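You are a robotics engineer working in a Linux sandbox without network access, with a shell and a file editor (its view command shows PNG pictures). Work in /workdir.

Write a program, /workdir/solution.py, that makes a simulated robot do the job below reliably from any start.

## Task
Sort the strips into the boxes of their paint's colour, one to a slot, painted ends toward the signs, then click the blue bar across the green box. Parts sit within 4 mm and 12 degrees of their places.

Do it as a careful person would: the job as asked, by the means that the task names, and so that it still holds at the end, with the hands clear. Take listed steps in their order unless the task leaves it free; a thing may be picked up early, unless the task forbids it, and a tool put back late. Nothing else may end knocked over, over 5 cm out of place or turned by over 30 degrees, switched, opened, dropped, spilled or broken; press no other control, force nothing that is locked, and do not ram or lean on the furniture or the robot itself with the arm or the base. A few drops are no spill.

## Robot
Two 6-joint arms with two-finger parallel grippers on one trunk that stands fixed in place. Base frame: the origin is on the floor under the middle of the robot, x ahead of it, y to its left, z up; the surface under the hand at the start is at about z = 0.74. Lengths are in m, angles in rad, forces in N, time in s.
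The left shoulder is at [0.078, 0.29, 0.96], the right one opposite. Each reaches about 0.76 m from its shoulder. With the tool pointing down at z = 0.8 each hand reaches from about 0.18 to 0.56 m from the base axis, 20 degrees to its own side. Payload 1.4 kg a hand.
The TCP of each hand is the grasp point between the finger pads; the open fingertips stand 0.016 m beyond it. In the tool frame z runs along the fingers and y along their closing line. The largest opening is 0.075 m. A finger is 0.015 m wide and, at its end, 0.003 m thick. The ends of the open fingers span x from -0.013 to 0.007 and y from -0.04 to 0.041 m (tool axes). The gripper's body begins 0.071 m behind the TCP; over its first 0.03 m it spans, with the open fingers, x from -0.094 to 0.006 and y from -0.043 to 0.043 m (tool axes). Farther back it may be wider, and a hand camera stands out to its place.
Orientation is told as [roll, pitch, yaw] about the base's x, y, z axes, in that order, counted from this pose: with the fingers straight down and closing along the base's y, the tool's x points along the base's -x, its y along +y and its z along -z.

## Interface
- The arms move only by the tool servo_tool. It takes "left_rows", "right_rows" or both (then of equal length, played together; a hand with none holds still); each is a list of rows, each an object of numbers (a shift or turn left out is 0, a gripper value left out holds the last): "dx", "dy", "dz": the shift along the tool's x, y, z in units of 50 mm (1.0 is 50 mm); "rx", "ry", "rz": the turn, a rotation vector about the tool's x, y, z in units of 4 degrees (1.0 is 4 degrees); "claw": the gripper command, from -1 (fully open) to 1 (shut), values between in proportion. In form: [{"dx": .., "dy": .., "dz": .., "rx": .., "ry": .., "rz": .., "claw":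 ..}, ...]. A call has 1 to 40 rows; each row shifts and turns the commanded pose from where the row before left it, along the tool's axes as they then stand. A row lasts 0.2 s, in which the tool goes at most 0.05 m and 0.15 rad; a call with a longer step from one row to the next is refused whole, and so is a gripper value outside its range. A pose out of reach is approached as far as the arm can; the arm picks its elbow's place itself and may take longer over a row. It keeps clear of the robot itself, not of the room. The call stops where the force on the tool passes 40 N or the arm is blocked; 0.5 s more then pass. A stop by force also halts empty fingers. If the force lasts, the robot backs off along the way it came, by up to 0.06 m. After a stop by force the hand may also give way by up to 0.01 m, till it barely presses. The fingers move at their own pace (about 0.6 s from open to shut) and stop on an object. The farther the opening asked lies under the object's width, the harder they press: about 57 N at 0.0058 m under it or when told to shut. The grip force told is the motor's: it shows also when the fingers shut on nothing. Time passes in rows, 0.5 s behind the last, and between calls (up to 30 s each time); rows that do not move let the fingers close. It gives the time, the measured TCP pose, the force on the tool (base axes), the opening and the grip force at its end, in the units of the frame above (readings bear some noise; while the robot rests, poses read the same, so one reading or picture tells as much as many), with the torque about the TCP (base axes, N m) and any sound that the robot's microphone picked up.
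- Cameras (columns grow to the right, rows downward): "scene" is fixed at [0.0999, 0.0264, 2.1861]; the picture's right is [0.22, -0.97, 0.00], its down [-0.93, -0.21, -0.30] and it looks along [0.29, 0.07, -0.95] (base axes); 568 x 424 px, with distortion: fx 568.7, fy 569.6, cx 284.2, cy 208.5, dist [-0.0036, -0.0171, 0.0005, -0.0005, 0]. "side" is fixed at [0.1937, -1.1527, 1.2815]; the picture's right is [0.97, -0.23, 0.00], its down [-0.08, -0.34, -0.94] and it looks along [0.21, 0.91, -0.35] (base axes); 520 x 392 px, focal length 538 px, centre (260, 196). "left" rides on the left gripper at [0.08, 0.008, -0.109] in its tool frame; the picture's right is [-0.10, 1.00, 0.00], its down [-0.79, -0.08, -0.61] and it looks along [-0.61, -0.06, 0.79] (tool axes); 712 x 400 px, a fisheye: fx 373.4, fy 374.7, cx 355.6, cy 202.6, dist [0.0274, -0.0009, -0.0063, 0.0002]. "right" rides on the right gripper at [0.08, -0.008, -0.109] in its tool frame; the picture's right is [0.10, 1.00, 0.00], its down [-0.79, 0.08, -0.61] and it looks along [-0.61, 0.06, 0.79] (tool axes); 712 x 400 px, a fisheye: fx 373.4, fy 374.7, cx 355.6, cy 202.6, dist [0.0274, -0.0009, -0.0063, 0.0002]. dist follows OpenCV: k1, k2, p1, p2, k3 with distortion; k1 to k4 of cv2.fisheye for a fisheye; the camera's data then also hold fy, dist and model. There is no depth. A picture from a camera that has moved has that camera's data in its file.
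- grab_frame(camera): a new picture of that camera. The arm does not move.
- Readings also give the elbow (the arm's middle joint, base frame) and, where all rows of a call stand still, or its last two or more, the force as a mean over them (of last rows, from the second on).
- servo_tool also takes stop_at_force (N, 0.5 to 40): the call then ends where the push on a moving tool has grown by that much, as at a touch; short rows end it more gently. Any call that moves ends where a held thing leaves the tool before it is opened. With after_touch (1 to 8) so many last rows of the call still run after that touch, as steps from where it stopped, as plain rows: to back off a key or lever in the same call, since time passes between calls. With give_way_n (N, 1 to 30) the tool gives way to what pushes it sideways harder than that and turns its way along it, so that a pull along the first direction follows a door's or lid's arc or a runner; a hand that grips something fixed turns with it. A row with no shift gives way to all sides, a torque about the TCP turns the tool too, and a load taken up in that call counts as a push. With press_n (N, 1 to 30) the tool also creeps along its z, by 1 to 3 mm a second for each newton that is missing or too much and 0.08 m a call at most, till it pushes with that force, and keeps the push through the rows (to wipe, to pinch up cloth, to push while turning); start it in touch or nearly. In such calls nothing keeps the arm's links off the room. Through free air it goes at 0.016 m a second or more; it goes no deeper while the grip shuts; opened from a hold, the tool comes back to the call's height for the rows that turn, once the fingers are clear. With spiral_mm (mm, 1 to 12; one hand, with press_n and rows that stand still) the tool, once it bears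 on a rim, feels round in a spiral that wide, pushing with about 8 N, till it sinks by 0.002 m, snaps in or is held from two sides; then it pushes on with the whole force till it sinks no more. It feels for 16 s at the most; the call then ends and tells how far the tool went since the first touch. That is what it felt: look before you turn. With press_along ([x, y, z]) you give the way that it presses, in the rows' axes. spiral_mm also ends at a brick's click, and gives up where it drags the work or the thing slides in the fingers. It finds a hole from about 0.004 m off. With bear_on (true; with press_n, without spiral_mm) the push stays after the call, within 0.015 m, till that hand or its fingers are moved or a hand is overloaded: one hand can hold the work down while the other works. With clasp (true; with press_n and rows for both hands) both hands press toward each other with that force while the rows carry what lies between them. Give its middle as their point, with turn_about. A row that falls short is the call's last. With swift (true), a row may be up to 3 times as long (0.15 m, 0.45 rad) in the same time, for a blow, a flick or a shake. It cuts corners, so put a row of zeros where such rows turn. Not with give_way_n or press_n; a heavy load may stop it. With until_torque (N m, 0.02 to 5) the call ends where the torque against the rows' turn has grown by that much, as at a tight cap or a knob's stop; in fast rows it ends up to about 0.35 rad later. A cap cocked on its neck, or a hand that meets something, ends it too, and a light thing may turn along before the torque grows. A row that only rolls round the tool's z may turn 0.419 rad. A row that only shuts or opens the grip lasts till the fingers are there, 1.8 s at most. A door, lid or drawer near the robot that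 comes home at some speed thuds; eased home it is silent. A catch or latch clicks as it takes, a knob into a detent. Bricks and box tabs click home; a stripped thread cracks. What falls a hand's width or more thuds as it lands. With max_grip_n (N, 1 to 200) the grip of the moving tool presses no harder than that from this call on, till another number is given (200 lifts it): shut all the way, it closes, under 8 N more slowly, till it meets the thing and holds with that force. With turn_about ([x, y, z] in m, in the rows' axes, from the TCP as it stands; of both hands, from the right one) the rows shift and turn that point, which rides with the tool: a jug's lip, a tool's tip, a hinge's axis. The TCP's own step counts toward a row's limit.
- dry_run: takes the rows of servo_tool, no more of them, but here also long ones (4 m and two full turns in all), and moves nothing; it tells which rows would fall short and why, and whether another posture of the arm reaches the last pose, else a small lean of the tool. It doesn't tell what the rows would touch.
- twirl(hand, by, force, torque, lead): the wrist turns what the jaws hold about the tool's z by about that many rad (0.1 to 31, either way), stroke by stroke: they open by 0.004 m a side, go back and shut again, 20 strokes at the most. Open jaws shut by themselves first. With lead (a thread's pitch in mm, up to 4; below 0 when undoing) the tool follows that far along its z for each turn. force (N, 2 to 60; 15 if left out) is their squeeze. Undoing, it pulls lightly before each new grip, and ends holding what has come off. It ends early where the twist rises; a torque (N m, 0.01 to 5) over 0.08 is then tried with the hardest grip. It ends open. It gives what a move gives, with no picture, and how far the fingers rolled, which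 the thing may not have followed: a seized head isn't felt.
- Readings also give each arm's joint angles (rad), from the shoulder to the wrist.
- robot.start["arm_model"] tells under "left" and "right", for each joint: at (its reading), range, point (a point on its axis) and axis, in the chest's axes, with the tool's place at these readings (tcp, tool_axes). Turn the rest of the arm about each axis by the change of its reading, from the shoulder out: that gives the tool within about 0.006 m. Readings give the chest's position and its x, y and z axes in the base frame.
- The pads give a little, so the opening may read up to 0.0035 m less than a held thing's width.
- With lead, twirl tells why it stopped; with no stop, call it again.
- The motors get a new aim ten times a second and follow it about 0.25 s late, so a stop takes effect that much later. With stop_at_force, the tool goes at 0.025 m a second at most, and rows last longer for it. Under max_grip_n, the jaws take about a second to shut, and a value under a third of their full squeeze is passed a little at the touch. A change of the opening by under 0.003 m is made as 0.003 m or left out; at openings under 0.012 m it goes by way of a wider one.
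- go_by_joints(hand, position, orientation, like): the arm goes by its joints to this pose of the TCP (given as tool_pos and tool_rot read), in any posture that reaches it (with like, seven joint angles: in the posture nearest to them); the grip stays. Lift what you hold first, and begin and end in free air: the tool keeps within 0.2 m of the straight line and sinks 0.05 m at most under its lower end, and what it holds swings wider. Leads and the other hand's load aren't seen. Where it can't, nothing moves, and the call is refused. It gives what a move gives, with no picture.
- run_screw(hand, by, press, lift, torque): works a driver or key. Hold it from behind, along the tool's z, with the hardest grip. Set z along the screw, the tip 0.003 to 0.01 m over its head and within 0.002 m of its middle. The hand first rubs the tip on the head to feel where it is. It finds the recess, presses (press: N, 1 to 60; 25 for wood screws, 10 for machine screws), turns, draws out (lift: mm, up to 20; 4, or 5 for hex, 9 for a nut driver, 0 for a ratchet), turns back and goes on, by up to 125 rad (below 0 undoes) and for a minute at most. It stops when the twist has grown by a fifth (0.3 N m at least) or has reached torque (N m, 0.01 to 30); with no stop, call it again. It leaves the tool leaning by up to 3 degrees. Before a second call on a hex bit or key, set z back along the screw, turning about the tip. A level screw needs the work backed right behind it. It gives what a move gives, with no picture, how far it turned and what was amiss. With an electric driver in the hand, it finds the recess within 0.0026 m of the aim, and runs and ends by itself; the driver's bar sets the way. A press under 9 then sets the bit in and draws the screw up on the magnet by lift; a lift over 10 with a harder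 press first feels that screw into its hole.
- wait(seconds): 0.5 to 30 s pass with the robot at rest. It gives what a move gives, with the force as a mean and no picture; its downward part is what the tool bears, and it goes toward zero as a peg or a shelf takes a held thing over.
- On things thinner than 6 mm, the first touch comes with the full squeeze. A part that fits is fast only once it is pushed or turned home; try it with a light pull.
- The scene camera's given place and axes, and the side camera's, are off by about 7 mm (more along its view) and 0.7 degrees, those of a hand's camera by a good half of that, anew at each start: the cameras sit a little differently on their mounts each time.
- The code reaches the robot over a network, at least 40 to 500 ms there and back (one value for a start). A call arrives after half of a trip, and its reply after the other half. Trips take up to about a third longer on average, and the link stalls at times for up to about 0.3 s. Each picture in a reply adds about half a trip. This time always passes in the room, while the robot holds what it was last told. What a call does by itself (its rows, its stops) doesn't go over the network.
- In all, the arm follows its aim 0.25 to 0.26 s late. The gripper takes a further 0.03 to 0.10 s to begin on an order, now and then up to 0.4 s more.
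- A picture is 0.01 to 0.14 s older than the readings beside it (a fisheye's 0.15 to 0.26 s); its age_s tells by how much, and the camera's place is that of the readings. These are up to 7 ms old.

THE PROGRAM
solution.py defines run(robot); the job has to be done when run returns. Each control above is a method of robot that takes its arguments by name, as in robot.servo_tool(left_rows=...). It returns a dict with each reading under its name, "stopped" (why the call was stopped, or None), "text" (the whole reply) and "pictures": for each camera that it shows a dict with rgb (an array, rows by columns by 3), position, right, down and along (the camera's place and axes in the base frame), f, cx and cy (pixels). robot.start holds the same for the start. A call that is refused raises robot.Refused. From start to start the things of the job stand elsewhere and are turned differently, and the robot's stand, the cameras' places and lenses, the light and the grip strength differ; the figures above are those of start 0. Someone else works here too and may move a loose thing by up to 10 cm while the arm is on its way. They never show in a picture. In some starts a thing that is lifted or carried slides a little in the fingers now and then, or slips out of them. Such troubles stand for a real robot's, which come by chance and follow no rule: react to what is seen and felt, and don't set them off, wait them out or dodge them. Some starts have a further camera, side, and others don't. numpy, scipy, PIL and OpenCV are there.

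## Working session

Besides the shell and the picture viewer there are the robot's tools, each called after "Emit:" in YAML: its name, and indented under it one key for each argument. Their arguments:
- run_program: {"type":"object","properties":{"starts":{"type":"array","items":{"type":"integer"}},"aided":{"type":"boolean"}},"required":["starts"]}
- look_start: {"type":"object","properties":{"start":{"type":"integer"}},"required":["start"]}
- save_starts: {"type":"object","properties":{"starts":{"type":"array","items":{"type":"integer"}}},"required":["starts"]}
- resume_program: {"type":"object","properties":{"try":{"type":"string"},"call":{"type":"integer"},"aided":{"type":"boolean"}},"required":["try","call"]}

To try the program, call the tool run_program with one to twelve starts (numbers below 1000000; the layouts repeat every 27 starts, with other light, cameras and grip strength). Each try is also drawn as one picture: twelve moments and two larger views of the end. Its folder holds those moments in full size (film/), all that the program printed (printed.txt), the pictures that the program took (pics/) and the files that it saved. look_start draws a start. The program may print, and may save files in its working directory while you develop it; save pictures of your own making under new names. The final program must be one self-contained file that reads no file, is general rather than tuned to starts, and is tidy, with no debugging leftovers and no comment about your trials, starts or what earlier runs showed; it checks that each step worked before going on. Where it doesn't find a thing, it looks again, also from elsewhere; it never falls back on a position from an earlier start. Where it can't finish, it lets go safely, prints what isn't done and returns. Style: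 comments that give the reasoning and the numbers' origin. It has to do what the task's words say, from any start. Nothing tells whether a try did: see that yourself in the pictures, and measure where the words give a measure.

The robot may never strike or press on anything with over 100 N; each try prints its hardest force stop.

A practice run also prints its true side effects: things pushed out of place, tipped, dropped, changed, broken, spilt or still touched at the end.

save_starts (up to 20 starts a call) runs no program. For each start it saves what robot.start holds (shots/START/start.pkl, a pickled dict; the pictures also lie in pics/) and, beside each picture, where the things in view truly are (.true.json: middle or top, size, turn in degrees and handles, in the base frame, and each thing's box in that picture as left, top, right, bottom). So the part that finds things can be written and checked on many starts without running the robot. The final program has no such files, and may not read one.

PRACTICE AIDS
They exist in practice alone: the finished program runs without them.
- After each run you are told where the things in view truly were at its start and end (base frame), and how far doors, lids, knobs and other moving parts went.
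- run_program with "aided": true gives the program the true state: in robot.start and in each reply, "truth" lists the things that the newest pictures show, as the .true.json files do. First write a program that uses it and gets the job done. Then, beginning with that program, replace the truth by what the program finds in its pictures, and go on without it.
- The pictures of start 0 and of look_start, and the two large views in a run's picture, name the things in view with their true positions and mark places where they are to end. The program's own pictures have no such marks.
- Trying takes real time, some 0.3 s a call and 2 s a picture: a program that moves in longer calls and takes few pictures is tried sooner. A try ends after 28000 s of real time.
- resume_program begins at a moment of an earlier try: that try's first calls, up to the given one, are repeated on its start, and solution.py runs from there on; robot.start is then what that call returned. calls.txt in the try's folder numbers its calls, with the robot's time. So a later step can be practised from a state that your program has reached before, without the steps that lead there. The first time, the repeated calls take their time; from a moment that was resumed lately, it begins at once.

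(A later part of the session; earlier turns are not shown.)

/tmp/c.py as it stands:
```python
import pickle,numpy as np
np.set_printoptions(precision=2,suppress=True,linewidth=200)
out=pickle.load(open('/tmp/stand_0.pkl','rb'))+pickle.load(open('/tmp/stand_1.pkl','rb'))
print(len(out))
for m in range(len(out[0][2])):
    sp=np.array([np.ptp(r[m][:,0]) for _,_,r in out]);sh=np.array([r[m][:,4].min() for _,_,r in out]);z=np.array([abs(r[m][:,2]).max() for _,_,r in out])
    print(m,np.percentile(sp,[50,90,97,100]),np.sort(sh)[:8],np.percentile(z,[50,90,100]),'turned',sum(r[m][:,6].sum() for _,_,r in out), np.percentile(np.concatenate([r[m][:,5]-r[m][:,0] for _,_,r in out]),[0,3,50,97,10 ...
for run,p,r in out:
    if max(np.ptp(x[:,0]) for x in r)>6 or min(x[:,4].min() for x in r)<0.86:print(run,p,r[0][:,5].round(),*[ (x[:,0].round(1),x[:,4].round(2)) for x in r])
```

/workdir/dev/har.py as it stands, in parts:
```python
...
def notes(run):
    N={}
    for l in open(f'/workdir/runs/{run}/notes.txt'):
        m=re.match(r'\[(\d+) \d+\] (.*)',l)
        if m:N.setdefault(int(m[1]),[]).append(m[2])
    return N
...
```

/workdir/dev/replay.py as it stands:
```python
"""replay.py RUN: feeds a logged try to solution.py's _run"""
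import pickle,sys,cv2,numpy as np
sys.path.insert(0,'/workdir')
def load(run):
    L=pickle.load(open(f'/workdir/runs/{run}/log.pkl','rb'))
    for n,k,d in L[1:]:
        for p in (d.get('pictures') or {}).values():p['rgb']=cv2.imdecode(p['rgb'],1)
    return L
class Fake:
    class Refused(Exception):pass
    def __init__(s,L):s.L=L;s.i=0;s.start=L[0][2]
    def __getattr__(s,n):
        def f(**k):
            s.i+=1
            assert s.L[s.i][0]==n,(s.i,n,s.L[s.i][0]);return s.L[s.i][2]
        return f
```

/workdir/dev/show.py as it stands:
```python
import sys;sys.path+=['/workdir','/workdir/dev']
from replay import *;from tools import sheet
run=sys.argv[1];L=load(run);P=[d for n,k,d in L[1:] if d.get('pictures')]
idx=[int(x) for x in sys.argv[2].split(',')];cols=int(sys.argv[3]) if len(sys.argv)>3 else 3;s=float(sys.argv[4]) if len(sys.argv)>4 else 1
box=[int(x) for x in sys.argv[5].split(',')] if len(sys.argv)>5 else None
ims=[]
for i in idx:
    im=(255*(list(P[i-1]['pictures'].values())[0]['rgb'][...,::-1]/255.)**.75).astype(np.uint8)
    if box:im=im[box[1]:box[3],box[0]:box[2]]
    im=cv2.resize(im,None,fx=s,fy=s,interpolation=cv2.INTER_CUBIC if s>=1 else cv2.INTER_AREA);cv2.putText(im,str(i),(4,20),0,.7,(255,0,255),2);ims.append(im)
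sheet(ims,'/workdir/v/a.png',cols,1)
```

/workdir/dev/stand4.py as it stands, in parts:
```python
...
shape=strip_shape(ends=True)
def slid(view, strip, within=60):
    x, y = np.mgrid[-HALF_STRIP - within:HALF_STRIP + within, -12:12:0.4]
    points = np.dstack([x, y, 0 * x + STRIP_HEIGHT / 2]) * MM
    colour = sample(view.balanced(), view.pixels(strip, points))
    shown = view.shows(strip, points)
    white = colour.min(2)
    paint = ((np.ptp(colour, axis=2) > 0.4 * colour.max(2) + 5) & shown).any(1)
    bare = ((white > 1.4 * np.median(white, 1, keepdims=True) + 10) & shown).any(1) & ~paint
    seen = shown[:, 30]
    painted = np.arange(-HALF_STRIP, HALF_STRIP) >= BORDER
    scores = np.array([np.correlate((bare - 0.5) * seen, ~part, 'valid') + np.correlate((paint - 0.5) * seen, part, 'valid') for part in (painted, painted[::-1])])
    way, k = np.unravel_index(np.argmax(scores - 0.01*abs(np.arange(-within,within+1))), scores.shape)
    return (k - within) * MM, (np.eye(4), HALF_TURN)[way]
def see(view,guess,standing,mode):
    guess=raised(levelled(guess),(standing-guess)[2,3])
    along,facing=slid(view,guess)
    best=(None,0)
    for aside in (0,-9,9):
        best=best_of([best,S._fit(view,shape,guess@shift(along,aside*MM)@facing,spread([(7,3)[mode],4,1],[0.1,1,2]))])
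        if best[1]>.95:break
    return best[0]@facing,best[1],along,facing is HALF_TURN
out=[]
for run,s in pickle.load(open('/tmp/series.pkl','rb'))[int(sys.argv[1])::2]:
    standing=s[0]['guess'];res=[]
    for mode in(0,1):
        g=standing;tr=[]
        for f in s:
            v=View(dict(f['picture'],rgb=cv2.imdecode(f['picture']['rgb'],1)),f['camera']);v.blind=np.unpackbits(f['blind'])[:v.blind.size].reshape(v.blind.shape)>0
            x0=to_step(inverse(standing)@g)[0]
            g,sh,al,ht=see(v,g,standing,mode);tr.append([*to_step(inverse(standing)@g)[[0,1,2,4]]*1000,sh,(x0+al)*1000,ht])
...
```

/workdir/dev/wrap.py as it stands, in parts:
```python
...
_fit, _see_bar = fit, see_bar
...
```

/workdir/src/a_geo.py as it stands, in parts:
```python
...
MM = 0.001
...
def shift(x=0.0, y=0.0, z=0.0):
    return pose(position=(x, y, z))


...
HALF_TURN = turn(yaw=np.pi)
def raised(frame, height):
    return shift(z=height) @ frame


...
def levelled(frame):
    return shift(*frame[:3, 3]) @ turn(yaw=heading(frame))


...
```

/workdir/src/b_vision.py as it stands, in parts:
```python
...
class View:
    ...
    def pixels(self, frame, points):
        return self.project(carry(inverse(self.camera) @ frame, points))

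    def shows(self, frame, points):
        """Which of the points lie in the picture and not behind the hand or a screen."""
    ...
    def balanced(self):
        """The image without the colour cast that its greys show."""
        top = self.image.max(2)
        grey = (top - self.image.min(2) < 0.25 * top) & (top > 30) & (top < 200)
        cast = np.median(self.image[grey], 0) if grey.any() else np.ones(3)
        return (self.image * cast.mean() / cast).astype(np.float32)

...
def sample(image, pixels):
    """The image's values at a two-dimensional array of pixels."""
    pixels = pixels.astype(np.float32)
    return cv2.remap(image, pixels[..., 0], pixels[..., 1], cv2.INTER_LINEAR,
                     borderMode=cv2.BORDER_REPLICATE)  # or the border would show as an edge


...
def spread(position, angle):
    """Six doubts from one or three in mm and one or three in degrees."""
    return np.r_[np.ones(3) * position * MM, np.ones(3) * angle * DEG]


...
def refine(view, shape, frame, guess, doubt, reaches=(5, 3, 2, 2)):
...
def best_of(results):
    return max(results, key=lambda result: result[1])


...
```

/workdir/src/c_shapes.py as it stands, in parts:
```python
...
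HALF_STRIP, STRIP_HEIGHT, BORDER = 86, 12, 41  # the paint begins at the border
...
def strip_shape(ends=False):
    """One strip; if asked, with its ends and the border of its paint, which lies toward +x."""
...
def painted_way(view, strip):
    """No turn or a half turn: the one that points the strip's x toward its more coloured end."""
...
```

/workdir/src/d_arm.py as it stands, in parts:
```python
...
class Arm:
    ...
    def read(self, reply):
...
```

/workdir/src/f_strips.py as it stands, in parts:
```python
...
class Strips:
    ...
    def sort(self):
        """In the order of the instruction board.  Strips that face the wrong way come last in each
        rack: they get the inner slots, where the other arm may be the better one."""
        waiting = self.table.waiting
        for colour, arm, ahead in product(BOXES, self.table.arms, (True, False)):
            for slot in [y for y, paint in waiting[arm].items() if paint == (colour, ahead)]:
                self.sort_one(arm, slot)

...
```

```bash
cd /workdir && sed -i 's/np.ptp(colour, axis=2) > 0.4 \* colour.max(2) + 5/np.ptp(colour, axis=2) > 30/' dev/stand4.py && (python dev/stand4.py 0 & python dev/stand4.py 1; wait); python /tmp/c.py | sed 's/array//g' | tr -s ' ' | cut -c1-220
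```

```text
129
0 [ 1.98 9.71 13.52 55.08] [0.7 0.81 0.81 0.82 0.83 0.83 0.84 0.84] [1.66 2.48 3.62] turned 1.0 [-14.15 -7.28 -0.6 7.39 14.2 ]
1 [ 1.73 7.9 10.19 54.26] [0.75 0.82 0.83 0.84 0.86 0.86 0.9 0.9 ] [1.57 2.36 3.36] turned 1.0 [-14.81 -4.59 -0.5 6.76 9.68]
024_start298 78 [13. 15. 18. 13. 16. 14. 15.] (([19.5, 13.7, 15.6, 8.9, 7.9, 8.4, 7.4]), ([0.7 , 0.91, 0.91, 1. , 1. , 1. , 1. ])) (([ 9.5, 9.8, 16.4, 9. , 13.5, 8.5, 7.6]), ([0.9 , 1. , 0.91, 1. , 0.91, 1. , 1. ]))
024_start298 149 [1. 2.] (([ 3. , 11.9]), ([1. , 0.87])) (([2.9, 2.7]), ([1., 1.]))
025_start300 87 [-5. -7. -6. -7. -5. -7.] (([ -8.2, -3.7, -9.1, -13.2, -6. , -4.8]), ([1. , 0.97, 1. , 0.97, 0.95, 1. ])) (([ -8.1, -6. , -9. , -12.7, -5.9, -4.9]), ([1. , 1. , 1. , 0.97, 0.96, 1. ]))
025_start315 39 [-3. -4. -4. -6.] (([-2. , -2.1, -9.6, -1.3]), ([1. , 1. , 0.98, 1. ])) (([-2.1, -2.1, -9.3, -1.7]), ([1. , 1. , 0.98, 1. ]))
026_start305 95 [17. 18. 17. 20.] (([31. , 7.9, 20.6, 10.3]), ([0.9 , 0.99, 0.85, 1. ])) (([19.9, 8.3, 13.8, 10.8]), ([0.75, 0.99, 0.9 , 1. ]))
026_start306 32 [4. 5. 7.] (([-2.5, 2.4, -0. ]), ([1. , 0.92, 1. ])) (([-2.1, -0.9, 7.2]), ([1. , 1. , 0.97]))
026_start309 153 [ 0. -0. -2. -2. -1.] (([ 7. , 2.4, -2.6, 0.4, 0.2]), ([0.83, 1. , 0.96, 1. , 1. ])) (([-9.5, -1. , -2.6, 0.5, 0.2]), ([0.99, 0.9 , 0.96, 1. , 1. ]))
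026_start312 40 [-7. -6. -4. -5.] (([-16.4, -3.2, -2.9, -3.1]), ([0.83, 1. , 1. , 1. ])) (([-5.6, -3.3, -2.9, -3.2]), ([0.98, 1. , 1. , 1. ]))
027_start297 37 [-3. -3. -3. -3. -3.] (([-0.5, -0.1, -2. , 2.1, -0. ]), ([1. , 1. , 1. , 0.96, 1. ])) (([-6.2, -0.2, -2.1, 1.9, 0.2]), ([0.95, 1. , 1. , 0.96, 1. ]))
027_start314 109 [-5. -7. -7.] (([-3.1, -7.7, -5.1]), ([1. , 0.9 , 0.99])) (([ -3.1, -11.9, -5.2]), ([1. , 0.92, 0.99]))
027_start318 106 [21. 22. 22. 25.] (([28.9, 16.8, 15. , 25.4]), ([0.84, 1. , 1. , 0.84])) (([17.3, 17. , 15.2, 20.4]), ([0.92, 1. , 1. , 0.9 ]))
027_start320 80 [16. 24. 22. 24.] (([ 6.3, 17.3, 15.7, 15.8]), ([1. , 0.92, 0.93, 0.93])) (([ 7.5, 18.9, 16.7, 21. ]), ([1. , 0.92, 0.93, 0.92]))
027_start321 141 [-4. -4. -7. -5.] (([ 3.3, -8.5, -2.6, -2.8]), ([0.81, 0.92, 1. , 1. ])) (([-8.7, -0.5, -2.7, -2.8]), ([0.93, 0.98, 1. , 1. ]))
024_start298 95 [13. 13. 13. 14.] (([17.5, 8.1, 7.4, 7.3]), ([0.81, 1. , 1. , 1. ])) (([8.2, 8.1, 7.6, 7.3]), ([1., 1., 1., 1.]))
025_start300 65 [ 9. 12. 11. 14. 11.] (([14.7, 8.9, 16.3, 6.2, 8.4]), ([0.86, 0.98, 0.96, 0.9 , 0.98])) (([14.1, 9. , 2.8, 2.8, 8.6]), ([0.86, 1. , 1. , 1. , 0.98]))
025_start307 81 [3. 4. 4. 2. 2. 4. 3. 3.] (([ 8.9, -7.3, 4.1, 2.9, 1.8, 10.3, 11.8, -1.8]), ([0.82, 0.98, 1. , 1. , 1. , 0.86, 0.83, 0.91])) (([8.5, 2.6, 4.1, 3. , 1.8, 0.4, 3.5, 4.2]), ([0.82, 0.9 , 1. , 1. , 1. , 0.93,
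026_start306 27 [12. 3.] (([ 5.7, 16.9]), ([1. , 0.96])) (([6. , 6.3]), ([1., 1.]))
026_start306 49 [-3. -7. -5. -4. -4.] (([-6.9, -2.9, 3.4, -2.2, 1.5]), ([0.94, 1. , 0.96, 1. , 0.86])) (([-6.9, -3.1, 2. , -2.2, -2.1]), ([0.94, 1. , 0.92, 1. , 1. ]))
026_start306 128 [ 24. 24. 26. -24. 20. 19. 27. 27.] (([ 31.4, 27.4, 25.7, -23.7, 17.7, 13.4, 23.5, 30.1]), ([0.85, 0.94, 0.93, 1. , 1. , 1. , 0.91, 1. ])) (([ 30.4, 27.1, 25.7, -23.9, 17.9, 13.5, 23.8, 29.5]), ([0.84, 0
026_start312 77 [-3. -5.] (([ -3.1, -12.5]), ([1. , 0.92])) (([-3. , 0.4]), ([1. , 0.92]))
027_start317 71 [13. 11. 12. 12. 12. 12.] (([11.3, 10.2, 10.4, 13.9, 18.8, 10.6]), ([1. , 1. , 1. , 0.92, 0.84, 1. ])) (([11.4, 10.4, 10.4, 13.8, 10.9, 10.6]), ([1. , 1. , 1. , 0.92, 1. , 1. ]))
027_start318 73 [-1. -2.] (([-15.2, -3.9]), ([0.97, 1. ])) (([-3.6, -3.9]), ([1., 1.]))
027_start321 111 [7. 8.] (([3.1, 9.3]), ([1. , 0.84])) (([ 3.3, 11.3]), ([1. , 0.83]))
027_start322 102 [26. 27. 25. 27.] (([25.4, 15.8, 19.4, 20.4]), ([0.86, 1. , 1. , 0.9 ])) (([25.5, 23.2, 20.6, 22. ]), ([0.86, 0.96, 0.9 , 0.9 ]))
```

```bash
cd /workdir && python - <<'E'
s=open('dev/stand4.py').read()
a=s.index('def see(');b=s.index('out=[]')
s=s[:a]+'''def see(view,guess,standing,mode):
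    guess=raised(levelled(guess),(standing-guess)[2,3])
    facing=painted_way(view,guess)
    best=(None,0)
    if mode==0:
        for along in sorted(range(-48,49,6),key=abs):
            best=best_of([best,S._fit(view,shape,guess@shift(along*MM)@facing,spread([4,6,1],[0.1,1,2]))])
            if best[1]>.97:break
    else:
        line,_=S._fit(view,strip_shape(),guess,spread([0.01,7,0.01],[0.01,0.01,2]))
        for along in sorted(range(-48,49,4),key=abs):
            st=line@shift(along*MM)@facing
            best=best_of([best,refine(view,shape,st,st,spread([4,1,1.5],[0.1,1,0.5]))])
            if best[1]>.97:break
    return best[0]@facing,best[1],0,facing is HALF_TURN
'''+s[b:]
open('dev/stand5.py','w').write(s)
E
time (python dev/stand5.py 0 & python dev/stand5.py 1; wait); python /tmp/c.py | sed 's/array//g' | tr -s ' ' | sed 's/ \[[-0-9. ]*\] ((/ ((/' | cut -c1-220
```

```text
129
0 [ 1.41 8.05 29.5 53.05] [0.77 0.83 0.83 0.84 0.85 0.89 0.91 0.91] [1.68 2.47 3.82] turned 0.0 [-53.05 -11.36 0.24 8.36 37.96]
1 [ 2.61 7.67 13.12 39.94] [0.9 0.9 0.9 0.9 0.9 0.91 0.91 0.91] [2.06 3.8 4.9 ] turned 0.0 [-24.64 -12.46 -0.02 7.29 39.94]
024_start298 78 (([-33.6, 19.5, 7.8, 8.9, 7.8, 8.3, 7.4]), ([0.87, 0.83, 1. , 1. , 1. , 1. , 1. ])) (([7.5, 8.9, 7.3, 8.9, 7.7, 8.2, 7.1]), ([1., 1., 1., 1., 1., 1., 1.]))
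024_start308 115 (([ -4.3, -27.6, -4.7, -3.9, -4. ]), ([1. , 0.91, 1. , 1. , 1. ])) (([-4.5, -5.3, -4.1, -3.7, -3.9]), ([1., 1., 1., 1., 1.]))
025_start300 41 (([12.8, -3.5]), ([0.84, 0.99])) (([-4.3, -1.6]), ([0.97, 0.96]))
025_start300 87 (([ -4. , -6.3, -9.1, -5.2, -9.3, -13.6]), ([1. , 1. , 1. , 1. , 0.98, 0.97])) (([-4.1, -3.2, -0.2, -4.9, -2.7, 2.7]), ([1. , 0.97, 1. , 1. , 0.98, 0.99]))
025_start300 158 (([-3. , -1.6, -2. ]), ([1., 1., 1.])) (([ -3.4, -1.3, -41.2]), ([1. , 1. , 0.92]))
025_start303 74 (([-6.5, -4.7, -5.1, -5. ]), ([0.99, 0.99, 1. , 1. ])) (([ -7.1, -4.5, -14.8, -4.9]), ([0.99, 1. , 0.91, 1. ]))
025_start304 71 (([-1.4, -1.2]), ([1., 1.])) (([ -1.1, -11.4]), ([1. , 0.92]))
025_start304 106 (([-11.5, 1.2, 2.4, 2.5]), ([0.89, 1. , 1. , 1. ])) (([0.4, 1.4, 2.7, 2.9]), ([1., 1., 1., 1.]))
025_start307 43 (([-0.9, -2.1, -1.1, -2.3, -1.4]), ([1., 1., 1., 1., 1.])) (([-0.2, -1.8, -0.8, 2.7, 4.5]), ([1. , 1. , 1. , 0.98, 1. ]))
025_start315 39 (([-1.9, -2. , -9.3, -1.6]), ([1. , 1. , 0.98, 1. ])) (([-1.9, -1.7, -1.1, -0.8]), ([1., 1., 1., 1.]))
026_start305 95 (([-37. , 7.8, 15.5, 10.4]), ([0.77, 0.99, 0.91, 1. ])) (([14.1, 7. , 9.2, 30.8]), ([0.99, 1. , 1. , 0.94]))
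026_start306 32 (([-2.4, -1.2, -0.3]), ([1., 1., 1.])) (([ 2.7, 15.5, 7. ]), ([0.92, 0.94, 0.97]))
026_start309 153 (([-11.1, 2.4, -0.4, 0.4, 0.2]), ([1., 1., 1., 1., 1.])) (([ 1.3, 3.1, -0. , 0.5, 0.4]), ([1., 1., 1., 1., 1.]))
027_start318 106 (([15. , 16.7, 15. , 16.9]), ([1., 1., 1., 1.])) (([21.9, 16.8, 31.5, 20.1]), ([0.92, 1. , 0.94, 0.9 ]))
027_start320 80 (([ 6. , 17.1, 9.8, 8.7]), ([1. , 0.92, 1. , 1. ])) (([10.6, 15.5, 14.3, 14.3]), ([0.9 , 0.92, 0.93, 0.93]))
027_start321 141 (([-38. , -2.1, -2.5, -2.7]), ([0.97, 1. , 1. , 1. ])) (([-2.9, -1.3, -2.3, -2.6]), ([1., 1., 1., 1.]))
027_start322 117 (([15.7, 17.2, 16.3]), ([1., 1., 1.])) (([15.6, 17.2, 22.3]), ([1. , 1. , 0.92]))
027_start323 101 (([7.2, 8.7]), ([1., 1.])) (([12.3, 19.4]), ([0.93, 0.96]))
024_start313 76 (([-0.8, -0.8, -1.2, -1.6]), ([1., 1., 1., 1.])) (([ 4.9, -0.7, 1.2, -1.5]), ([1., 1., 1., 1.]))
025_start300 65 (([2.5, 8.5, 2.4, 2.8, 1.3]), ([1. , 0.98, 1. , 1. , 1. ])) (([12.6, 9.9, 15.8, 7.6, 10.4]), ([0.94, 0.98, 0.96, 0.9 , 1. ]))
025_start302 115 (([-34.9, 0. , 2.8, 3.3, 2.5, 3.2, 3.8]), ([0.83, 1. , 1. , 1. , 1. , 1. , 1. ])) (([ 8.1, -0.2, 2.8, 3. , 4. , 3.5, 3.6]), ([1. , 1. , 1. , 1. , 0.97, 1. , 1. ]))
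025_start304 39 (([-1.5, -1.5, -1.6]), ([1. , 1. , 0.98])) (([-1.2, -1. , -9. ]), ([1. , 1. , 0.98]))
025_start307 81 (([ 4.8, -7.1, 3.6, 2.8, 11. , 5.4, 3.6, 4.5]), ([1. , 0.98, 1. , 1. , 0.93, 1. , 1. , 1. ])) (([5.2, 5.5, 4.4, 2.9, 1.7, 4.3, 3.6, 4.6]), ([1., 1., 1., 1., 1., 1., 1., 1.]))
025_start316 75 (([-1.2, -0.9, -0.8, -2. , -1.7, -2.1]), ([1., 1., 1., 1., 1., 1.])) (([ 2.6, -3.2, -0.7, -2.1, -4.9, -2.3]), ([1. , 0.91, 1. , 1. , 0.99, 1. ]))
026_start305 107 (([ 9.4, 8.5, 10.4]), ([1., 1., 1.])) (([13.5, 10.3, 19.9]), ([0.91, 0.94, 0.97]))
026_start306 27 (([5.5, 6.3]), ([1., 1.])) (([11.1, 17.2]), ([0.93, 0.96]))
026_start306 128 (([16.4, 24.6, 16.2, 18.7, 17.9, 13.4, 23.6, 15.5]), ([1. , 0.92, 1. , 0.99, 1. , 1. , 0.91, 0.99])) (([16.5, 28.9, 25.9, 18.6, 17.9, 15.9, 30. , 33.3]), ([1. , 0.94, 0.93, 0.99, 1. , 0.92, 0.92, 0.95]))
026_start311 41 (([-4. , -1.9]), ([1., 1.])) (([-2.9, 3.5]), ([1., 1.]))
027_start318 73 (([-3.7, -3.9]), ([1., 1.])) (([-2.9, 5.4]), ([1. , 0.98]))
027_start321 73 (([-0.7, -1.9]), ([1., 1.])) (([-0.2, 6.4]), ([1. , 0.99]))
027_start322 42 (([-3.2, -2.1, -1.7, -4.3, -2.3]), ([1., 1., 1., 1., 1.])) (([-2.7, 3.8, -1.2, -4.4, -2.1]), ([1. , 0.99, 1. , 1. , 1. ]))
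027_start322 102 (([-9.6, 15.2, 18.7, 13.7]), ([0.85, 1. , 1. , 1. ])) (([24.6, 23. , 18.9, 20.6]), ([0.92, 0.96, 1. , 0.9 ]))
027_start322 151 (([-4.9, -3.7, -5.4, -4.3]), ([1. , 1. , 0.99, 0.99])) (([-4.8, 0.5, -5.6, -4.1]), ([1. , 0.93, 0.99, 1. ]))
real	0m37.679s
user	1m11.827s
sys	0m0.212s
```

```bash
cd /workdir && python - <<'E'
s=open('dev/stand4.py').read()
a=s.index('def slid(');b=s.index('out=[]')
s=s[:a]+'''def slid(view, strip, within=60):
    x, y = np.mgrid[-HALF_STRIP - within:HALF_STRIP + within, -8:8.1:0.5]
    points = np.dstack([x, y, 0 * x + STRIP_HEIGHT / 2]) * MM
    colour, on = sample(view.balanced(), view.pixels(strip, points)), abs(y[0]) <= 1.5
    white = colour.min(2)
    paint = np.ptp(colour[:, on], axis=2).max(1) > 30
    bare = (white[:, on].max(1) > 1.4 * np.median(white, 1) + 10) & ~paint
    shown = view.shows(strip, points[:, on]).all(1)
    painted = np.arange(-HALF_STRIP, HALF_STRIP) >= BORDER
    scores = np.array([np.correlate((bare - 0.5) * shown, ~part, 'valid') + np.correlate((paint - 0.5) * shown, part, 'valid') for part in (painted, painted[::-1])])
    way, k = np.unravel_index(np.argmax(scores - 0.01*abs(np.arange(-within,within+1))), scores.shape)
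    return (k - within) * MM, (np.eye(4), HALF_TURN)[way], 2*scores[way,k]/shown[k:k+172].sum(), scores[way,k]-scores[1-way].max()
def see(view,guess,standing,mode):
    guess=raised(levelled(guess),(standing-guess)[2,3])
    line,share=S._fit(view,strip_shape(),guess,spread([0.01,7,0.01],[0.01,0.01,2]))
    along,facing,score,lead=slid(view,line)
    st=line@shift(along)@facing
    if mode==1:
        st,share=refine(view,shape,st,st,spread([3,1,1.5],[0.1,1,0.5]))
    else: share=score; LEAD.append(lead)
    return st@facing,share,along,facing is HALF_TURN
LEAD=[]
'''+s[b:]+"print(np.sort(LEAD)[:8])\n"
open('dev/stand5.py','w').write(s)
E
time (python dev/stand5.py 0 & python dev/stand5.py 1; wait); sed -i 's/<0.86/<0.6/' /tmp/c.py; python /tmp/c.py | sed 's/array//g' | tr -s ' ' | sed 's/ \[[-0-9. ]*\] ((/ ((/' | cut -c1-220
```

```text
[ 4.  13.  21.  22.  22.5 22.5 22.5 22.5]
[20.5 20.5 20.5 21.5 21.5 22.  22.5 22.5]
129
0 [ 1. 3. 6. 51.01] [0.76 0.81 0.85 0.86 0.87 0.88 0.88 0.9 ] [0. 0. 0.] turned 1.0 [-0.02 -0.01 -0. 0.01 0.02]
1 [ 2.1 6.57 9.71 55.92] [0.73 0.8 0.81 0.82 0.82 0.82 0.82 0.82] [1.94 3.38 4.75] turned 1.0 [-7.21 -4.41 -1.11 3.92 5.99]
024_start298 78 (([13., 15., 18., 12., 16., 14., 15.]), ([1. , 1. , 1. , 1. , 0.99, 1. , 1. ])) (([ 7.8, 9.6, 17.9, 9.1, 13.6, 10.1, 11.2]), ([1. , 1. , 0.91, 1. , 0.92, 0.9 , 0.9 ]))
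026_start309 111 (([2., 2., 3., 3., 3., 3.]), ([1., 1., 1., 1., 1., 1.])) (([3.2, 1.9, 5.8, 4.3, 6.3, 8.1]), ([0.9 , 1. , 0.9 , 0.93, 0.91, 0.91]))
027_start318 39 (([-10., -16.]), ([0.98, 0.86])) (([ -6.4, -16.1]), ([1. , 0.86]))
027_start319 114 (([17., 16., 17.]), ([1., 1., 1.])) (([18.7, 12.8, 20.4]), ([0.82, 0.9 , 0.9 ]))
027_start320 80 (([16., 24., 22., 24.]), ([1. , 0.99, 1. , 1. ])) (([13.4, 26.6, 24.2, 21.6]), ([0.9 , 0.83, 0.83, 0.92]))
027_start322 75 (([-1., -0., 0., -2., 1.]), ([1., 1., 1., 1., 1.])) (([-2.1, 5.7, 0.6, -0.8, 0.2]), ([1. , 0.93, 0.91, 1. , 0.9 ]))
024_start298 120 (([13., 15., 14.]), ([1., 1., 1.])) (([ 9.8, 13.4, 18.2]), ([1. , 0.9 , 0.82]))
024_start298 160 (([14., 13., 14., 12., 14., 13.]), ([1., 1., 1., 1., 1., 1.])) (([10.9, 13.5, 17.3, 11. , 13.9, 15.5]), ([1. , 0.91, 0.94, 0.94, 0.9 , 0.92]))
025_start300 65 (([ 9., 12., 12., 12., 11.]), ([1. , 1. , 0.99, 0.94, 1. ])) (([12.6, 10.5, 15.6, 9.1, 10.7]), ([0.86, 0.98, 0.96, 0.9 , 1. ]))
025_start302 115 (([7., 7., 7., 9., 8., 8., 8.]), ([1. , 1. , 1. , 0.99, 1. , 1. , 0.99])) (([ 9.6, 8.3, 3. , 11.7, 11.7, 10.9, 8.5]), ([0.83, 0.94, 1. , 0.82, 0.94, 0.85, 0.86]))
026_start305 72 (([-4., -7.]), ([0.94, 0.94])) (([-1. , -7.8]), ([1. , 0.9]))
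026_start306 128 (([ 24., 25., 26., -24., 20., 20., 27., 27.]), ([1. , 1. , 1. , 1. , 0.95, 0.94, 0.98, 1. ])) (([ 23.4, 28.5, 26.1, -23.2, 23.1, 27.1, 29.7, 32.7]), ([0.91, 0.94, 0.93, 1. , 0.92, 0.89, 0.92, 0.85]))
027_start297 135 (([-12., -10., -10.]), ([0.99, 0.91, 0.91])) (([-15. , -12.5, -8.2]), ([0.91, 0.9 , 0.81]))
027_start318 73 (([-1., -2.]), ([0.99, 1. ])) (([-2.9, 5.2]), ([1. , 0.96]))
027_start318 139 (([ -8., -21.]), ([1. , 0.85])) (([ -7.1, -20.5]), ([1. , 0.73]))
027_start321 111 (([7., 9.]), ([1., 1.])) (([ 3.2, 12.6]), ([1. , 0.92]))
real	0m20.147s
user	0m39.587s
sys	0m0.264s
```

```bash
cd /workdir && python dev/show.py 026_start306 130,131 2 1.5 200,0,520,400; cp v/a.png v/b.png; python dev/show.py 027_start318 139,140 2 1.5 200,0,520,400; python -c "
import cv2,numpy as np
cv2.imwrite('v/a.png',np.hstack([cv2.imread('v/b.png'),cv2.imread('v/a.png')]))"; grep -E '^\[(12[7-9]|13[0-7]) ' runs/026_start306/notes.txt | grep -E 'stand|touch|end' | tr -s ' '; grep -E '^\[(13[89]|14[01]) ' runs/027_start318/notes.txt | grep -E 'stand|touch|end' | tr -s ' '
```

```text
[127 709] end -0.4 0.06
[127 726] stands [-1.98 0.35 0.56 -0.25 13.35 5.58] [0.4 0.8 0.8]
[128 742] standing 1.0 15 0 [ 16.74 -2.23 0.9 0.04 -41.71 6.45]
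[129 745] standing 0.94 -30 9 [ 27.19 -3.79 -2.21 0.14 -32.84 0.58]
[130 748] standing 0.94 -30 9 [56.26 -3.97 -4.89 0.27 63.68 -8.54]
[131 751] standing 0.98 -30 0 [ 19.93 -4.05 -1.77 0.2 -48.58 3.53]
[132 757] standing 1.0 15 0 [ 16.62 -2.18 -0.94 0.21 -39.32 3.5 ]
[133 762] standing 1.0 0 0 [ 14.2 -1.74 -0.1 0.23 -30.69 2.77]
[134 768] standing 1.0 -15 -9 [ 18.71 -4.07 0.86 0.32 -44.78 1.36]
[135 774] standing 0.99 0 0 [ 15.67 -3.19 2.16 0.4 -31.49 -0.82]
[136 775] touched 0.98 [ 12.66 -3.24 3.92 0.46 -10.23 -1.74]
[136 775] touched 0.98 [ 13.34 -3.28 3.43 0.5 -14.17 -1.39]
[136 775] touched 0.98 [ 13.21 -3.28 3.52 0.54 -13.43 -1.41]
[136 775] end -0.1 0.48
[138 673] end -2.5 0.25
[138 688] stands [-0.92 -1.66 -1.87 -3.18 5.43 2.04] [ 1.1 -0.4 1.9]
[139 704] standing 1.0 0 0 [-6.67 -0. -0.33 -0. -9.11 -1.47]
[140 706] standing 1.0 0 0 [-5.71 0.42 -1.79 -0.01 -7.61 -0.37]
[141 709] touched 0.99 [-8.56 0.17 0.12 -0.03 10.75 0.18]
[141 709] touched 0.99 [-7.87 0.23 -0.45 -0.05 6.71 -0.15]
[141 709] touched 0.99 [-8.03 0.22 -0.32 -0.06 7.68 -0.05]
[141 709] end -0.1 1.02
```

View /workdir/v/a.png

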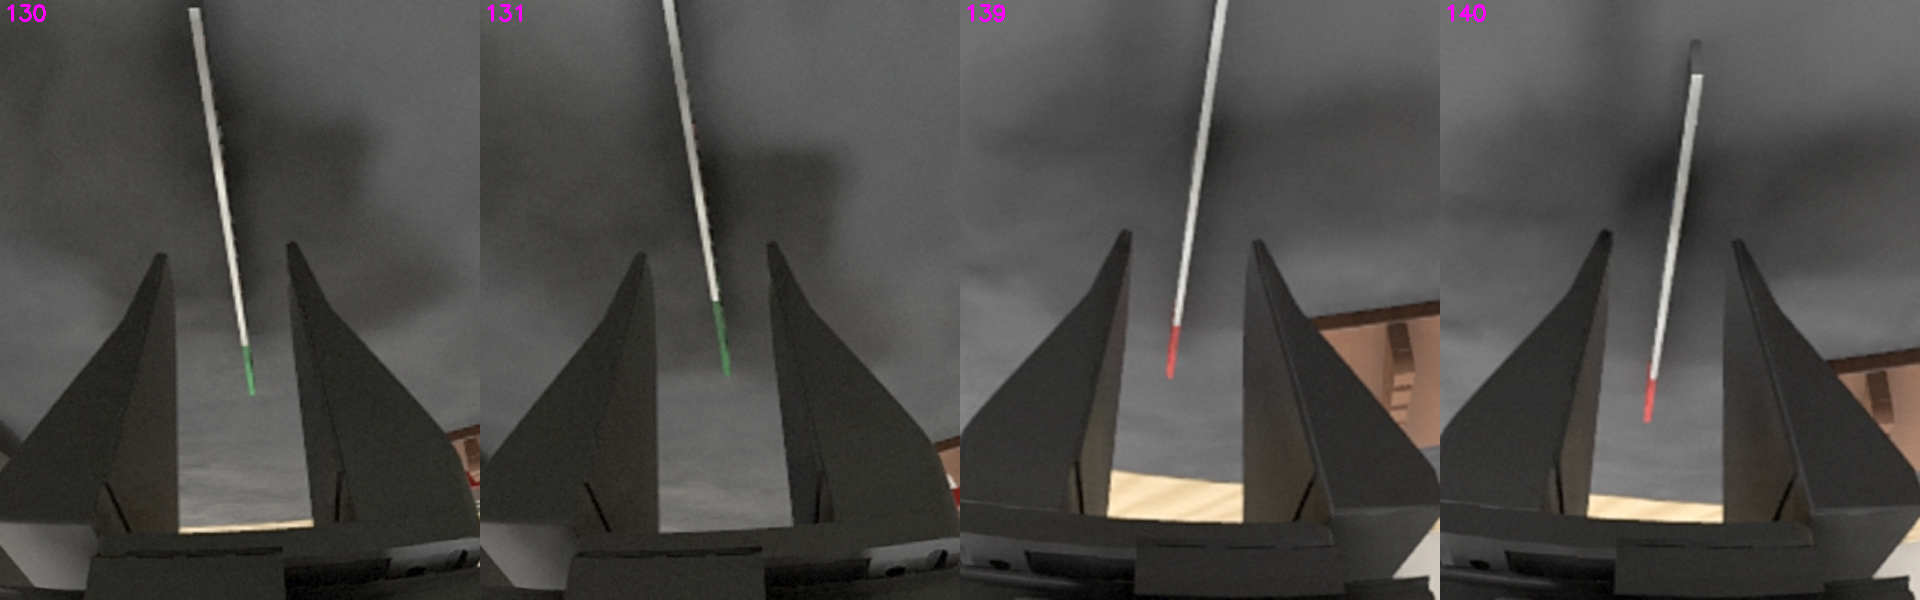

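```bash
cd /workdir && python - <<'E'
s=open('dev/stand5.py').read()
a=s.index('    colour, on =');b=s.index('    painted = np')
s=s[:a]+'''    colour, on = sample(view.balanced(), view.pixels(strip, points)), abs(y) <= 1.5
    light = colour.max(2)
    top = colour[np.arange(len(x)), np.argmax(light * on, 1)]
    paint = np.ptp(top, axis=1) > 0.2 * top.max(1) + 8
    bare = (top.max(1) > 1.4 * np.median(light, 1) + 10) & ~paint
    shown = view.shows(strip, points[:, 16])
'''+s[b:]
s=s.replace("for mode in(0,1):","for mode in(0,):")
open('dev/stand5.py','w').write(s)
E
(python dev/stand5.py 0 & python dev/stand5.py 1; wait); sed -i 's/>6 or/>4.5 or/' /tmp/c.py; python /tmp/c.py | sed 's/array//g' | tr -s ' ' | sed 's/ \[[-0-9. ]*\] ((/ ((/' | cut -c1-220
cat > /tmp/e.py <<'E'
import pickle,numpy as np,re
out=pickle.load(open('/tmp/stand_0.pkl','rb'))+pickle.load(open('/tmp/stand_1.pkl','rb'))
d=[]
for run,p,r in out:
    n=len(r[0]);t=[l for l in open(f'/workdir/runs/{run}/notes.txt') if l.startswith(f'[{p+n} ') and 'touched' in l]
    if t:
        v=np.array(t[-1].split('[')[2].strip(' ]\n').split(),float)
        if abs(v[5])<500:d.append((r[0][-1,0]-v[0],r[0][-1,1]-v[1],v[2],v[4]))
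d=np.array(d);print(len(d),np.percentile(d,[0,3,25,50,75,97,100],axis=0).round(1))
E
python /tmp/e.py
```

```text
[21.5 22.5 22.5 22.5 22.5 22.5 22.5 22.5]
[20.5 21.5 22.  22.5 22.5 22.5 22.5 22.5]
129
0 [ 1. 2.21 3.17 10. ] [0.84 0.92 0.92 0.92 0.94 0.94 0.94 0.95] [0. 0. 0.] turned 0.0 [-0.02 -0.01 -0. 0.01 0.02]
024_start298 78 (([13., 15., 18., 12., 17., 14., 15.]), ([1., 1., 1., 1., 1., 1., 1.]))
027_start320 80 (([17., 27., 24., 27.]), ([1., 1., 1., 1.]))
026_start306 128 (([25., 26., 26., 22., 22., 22., 29., 27.]), ([1. , 1. , 1. , 0.99, 0.98, 0.94, 1. , 1. ]))
129 [[-69.8  -1.2  -2.2 -86.3]
 [ -3.   -0.9  -1.6 -25. ]
 [ -0.4  -0.3  -0.6 -11.5]
 [  0.7  -0.   -0.2  -5.8]
 [  2.8   0.2   0.3   1.6]
 [ 13.7   0.7   4.1  15.1]
 [ 26.7   1.    5.2  28.4]]
```

```bash
cd /workdir && python - <<'E'
s=open('dev/stand5.py').read()
a=s.index('    if mode==1:');b=s.index('    return st@facing')
s=s[:a]+'''    if mode==1:
        st,share=best_of(S._fit(view,shape,line@shift(along+k*MM)@facing,spread([4,1,1.5],[0.1,1,0.5])) for k in (0,-6,6,-12))
    elif mode==2:
        st,share=best_of(refine(view,shape,line@shift(along+k*MM)@facing,line@shift(along+k*MM)@facing,spread([4,1,2],[0.1,1,0.5])) for k in (0,-3,3,-6,6,-9,-12))
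    elif mode==3:
        line,share=S._fit(view,strip_shape(),guess,spread([0.01,7,2.5],[0.01,0.01,2]))
        along,facing,share,lead=slid(view,line)
        st=line@shift(along)@facing
    else: share=score
'''+s[b:]
s=s.replace("for mode in(0,):","for mode in(0,1,2,3):")
open('dev/stand6.py','w').write(s)
E
(python dev/stand6.py 0 & python dev/stand6.py 1; wait);  python /tmp/c.py | head -5
cat > /tmp/e.py <<'E'
import pickle,numpy as np,re
np.set_printoptions(suppress=True,linewidth=200)
out=pickle.load(open('/tmp/stand_0.pkl','rb'))+pickle.load(open('/tmp/stand_1.pkl','rb'))
d=[]
for run,p,r in out:
    n=len(r[0]);L=open(f'/workdir/runs/{run}/notes.txt').readlines();t=[l for l in L if l.startswith(f'[{p+n} ') and 'touched' in l]
    o=[l for l in L if l.startswith(f'[{p+n-1} ') and 'standing' in l]
    if t:
        v=np.array(t[-1].split('[')[2].strip(' ]\n').split(),float);w=np.array(o[-1].split('[')[2].strip(' ]\n').split(),float)
        if abs(w[5])<500:d.append([w[0]-v[0]]+[x[-1,0]-v[0] for x in r]+[w[2]-v[2]]+[x[-1,2]-v[2] for x in r])
d=np.array(d);print(len(d));print(np.percentile(d,[0,3,25,50,75,97,100],axis=0).round(1))
E
python /tmp/e.py
```

```text
[]
[]
129
0 [ 1.    2.21  3.17 10.  ] [0.84 0.92 0.92 0.92 0.94 0.94 0.94 0.95] [0. 0. 0.] turned 0.0 [-0.02 -0.01 -0.    0.01  0.02]
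1 [ 1.47  4.36 11.26 18.03] [0.92 0.92 0.92 0.93 0.95 0.96 0.96 0.97] [1.96 2.93 4.85] turned 0.0 [-9.6  -3.61 -0.45 10.37 18.46]
2 [ 1.65  7.41 15.64 19.6 ] [0.88 0.9  0.9  0.91 0.91 0.91 0.92 0.92] [2.12 3.58 6.8 ] turned 0.0 [-12.6   -4.38  -0.83   6.68  12.04]
3 [ 3.    6.    8.99 11.  ] [-0.15  0.64  0.81  0.88  0.9   0.91  0.92  0.92] [2.86 4.79 6.5 ] turned 0.0 [-0.02 -0.01  0.    0.01  0.02]
128
[[-19.2  -4.3  -2.8  -5.9  -9.4  -3.9  -5.2  -7.2  -7.4  -8. ]
 [  0.2  -2.7  -0.   -0.2  -6.3  -3.2  -4.1  -3.6  -6.1  -7.1]
 [  1.4  -0.4   1.3   1.3   1.   -1.9  -0.3  -1.7  -1.9  -3.7]
 [  2.1   0.7   1.9   1.9   5.4  -1.4   0.2  -1.1  -1.3  -1.8]
 [  2.8   2.8   2.7   2.9  10.1  -0.8   0.6  -0.7  -0.7  -0.2]
 [  4.8  13.7   6.4  15.   20.5   0.2   1.6   0.4   0.6   2.8]
 [  8.4  26.7  18.1  23.8  34.7   0.8   2.2   1.3   4.5   4.8]]
```

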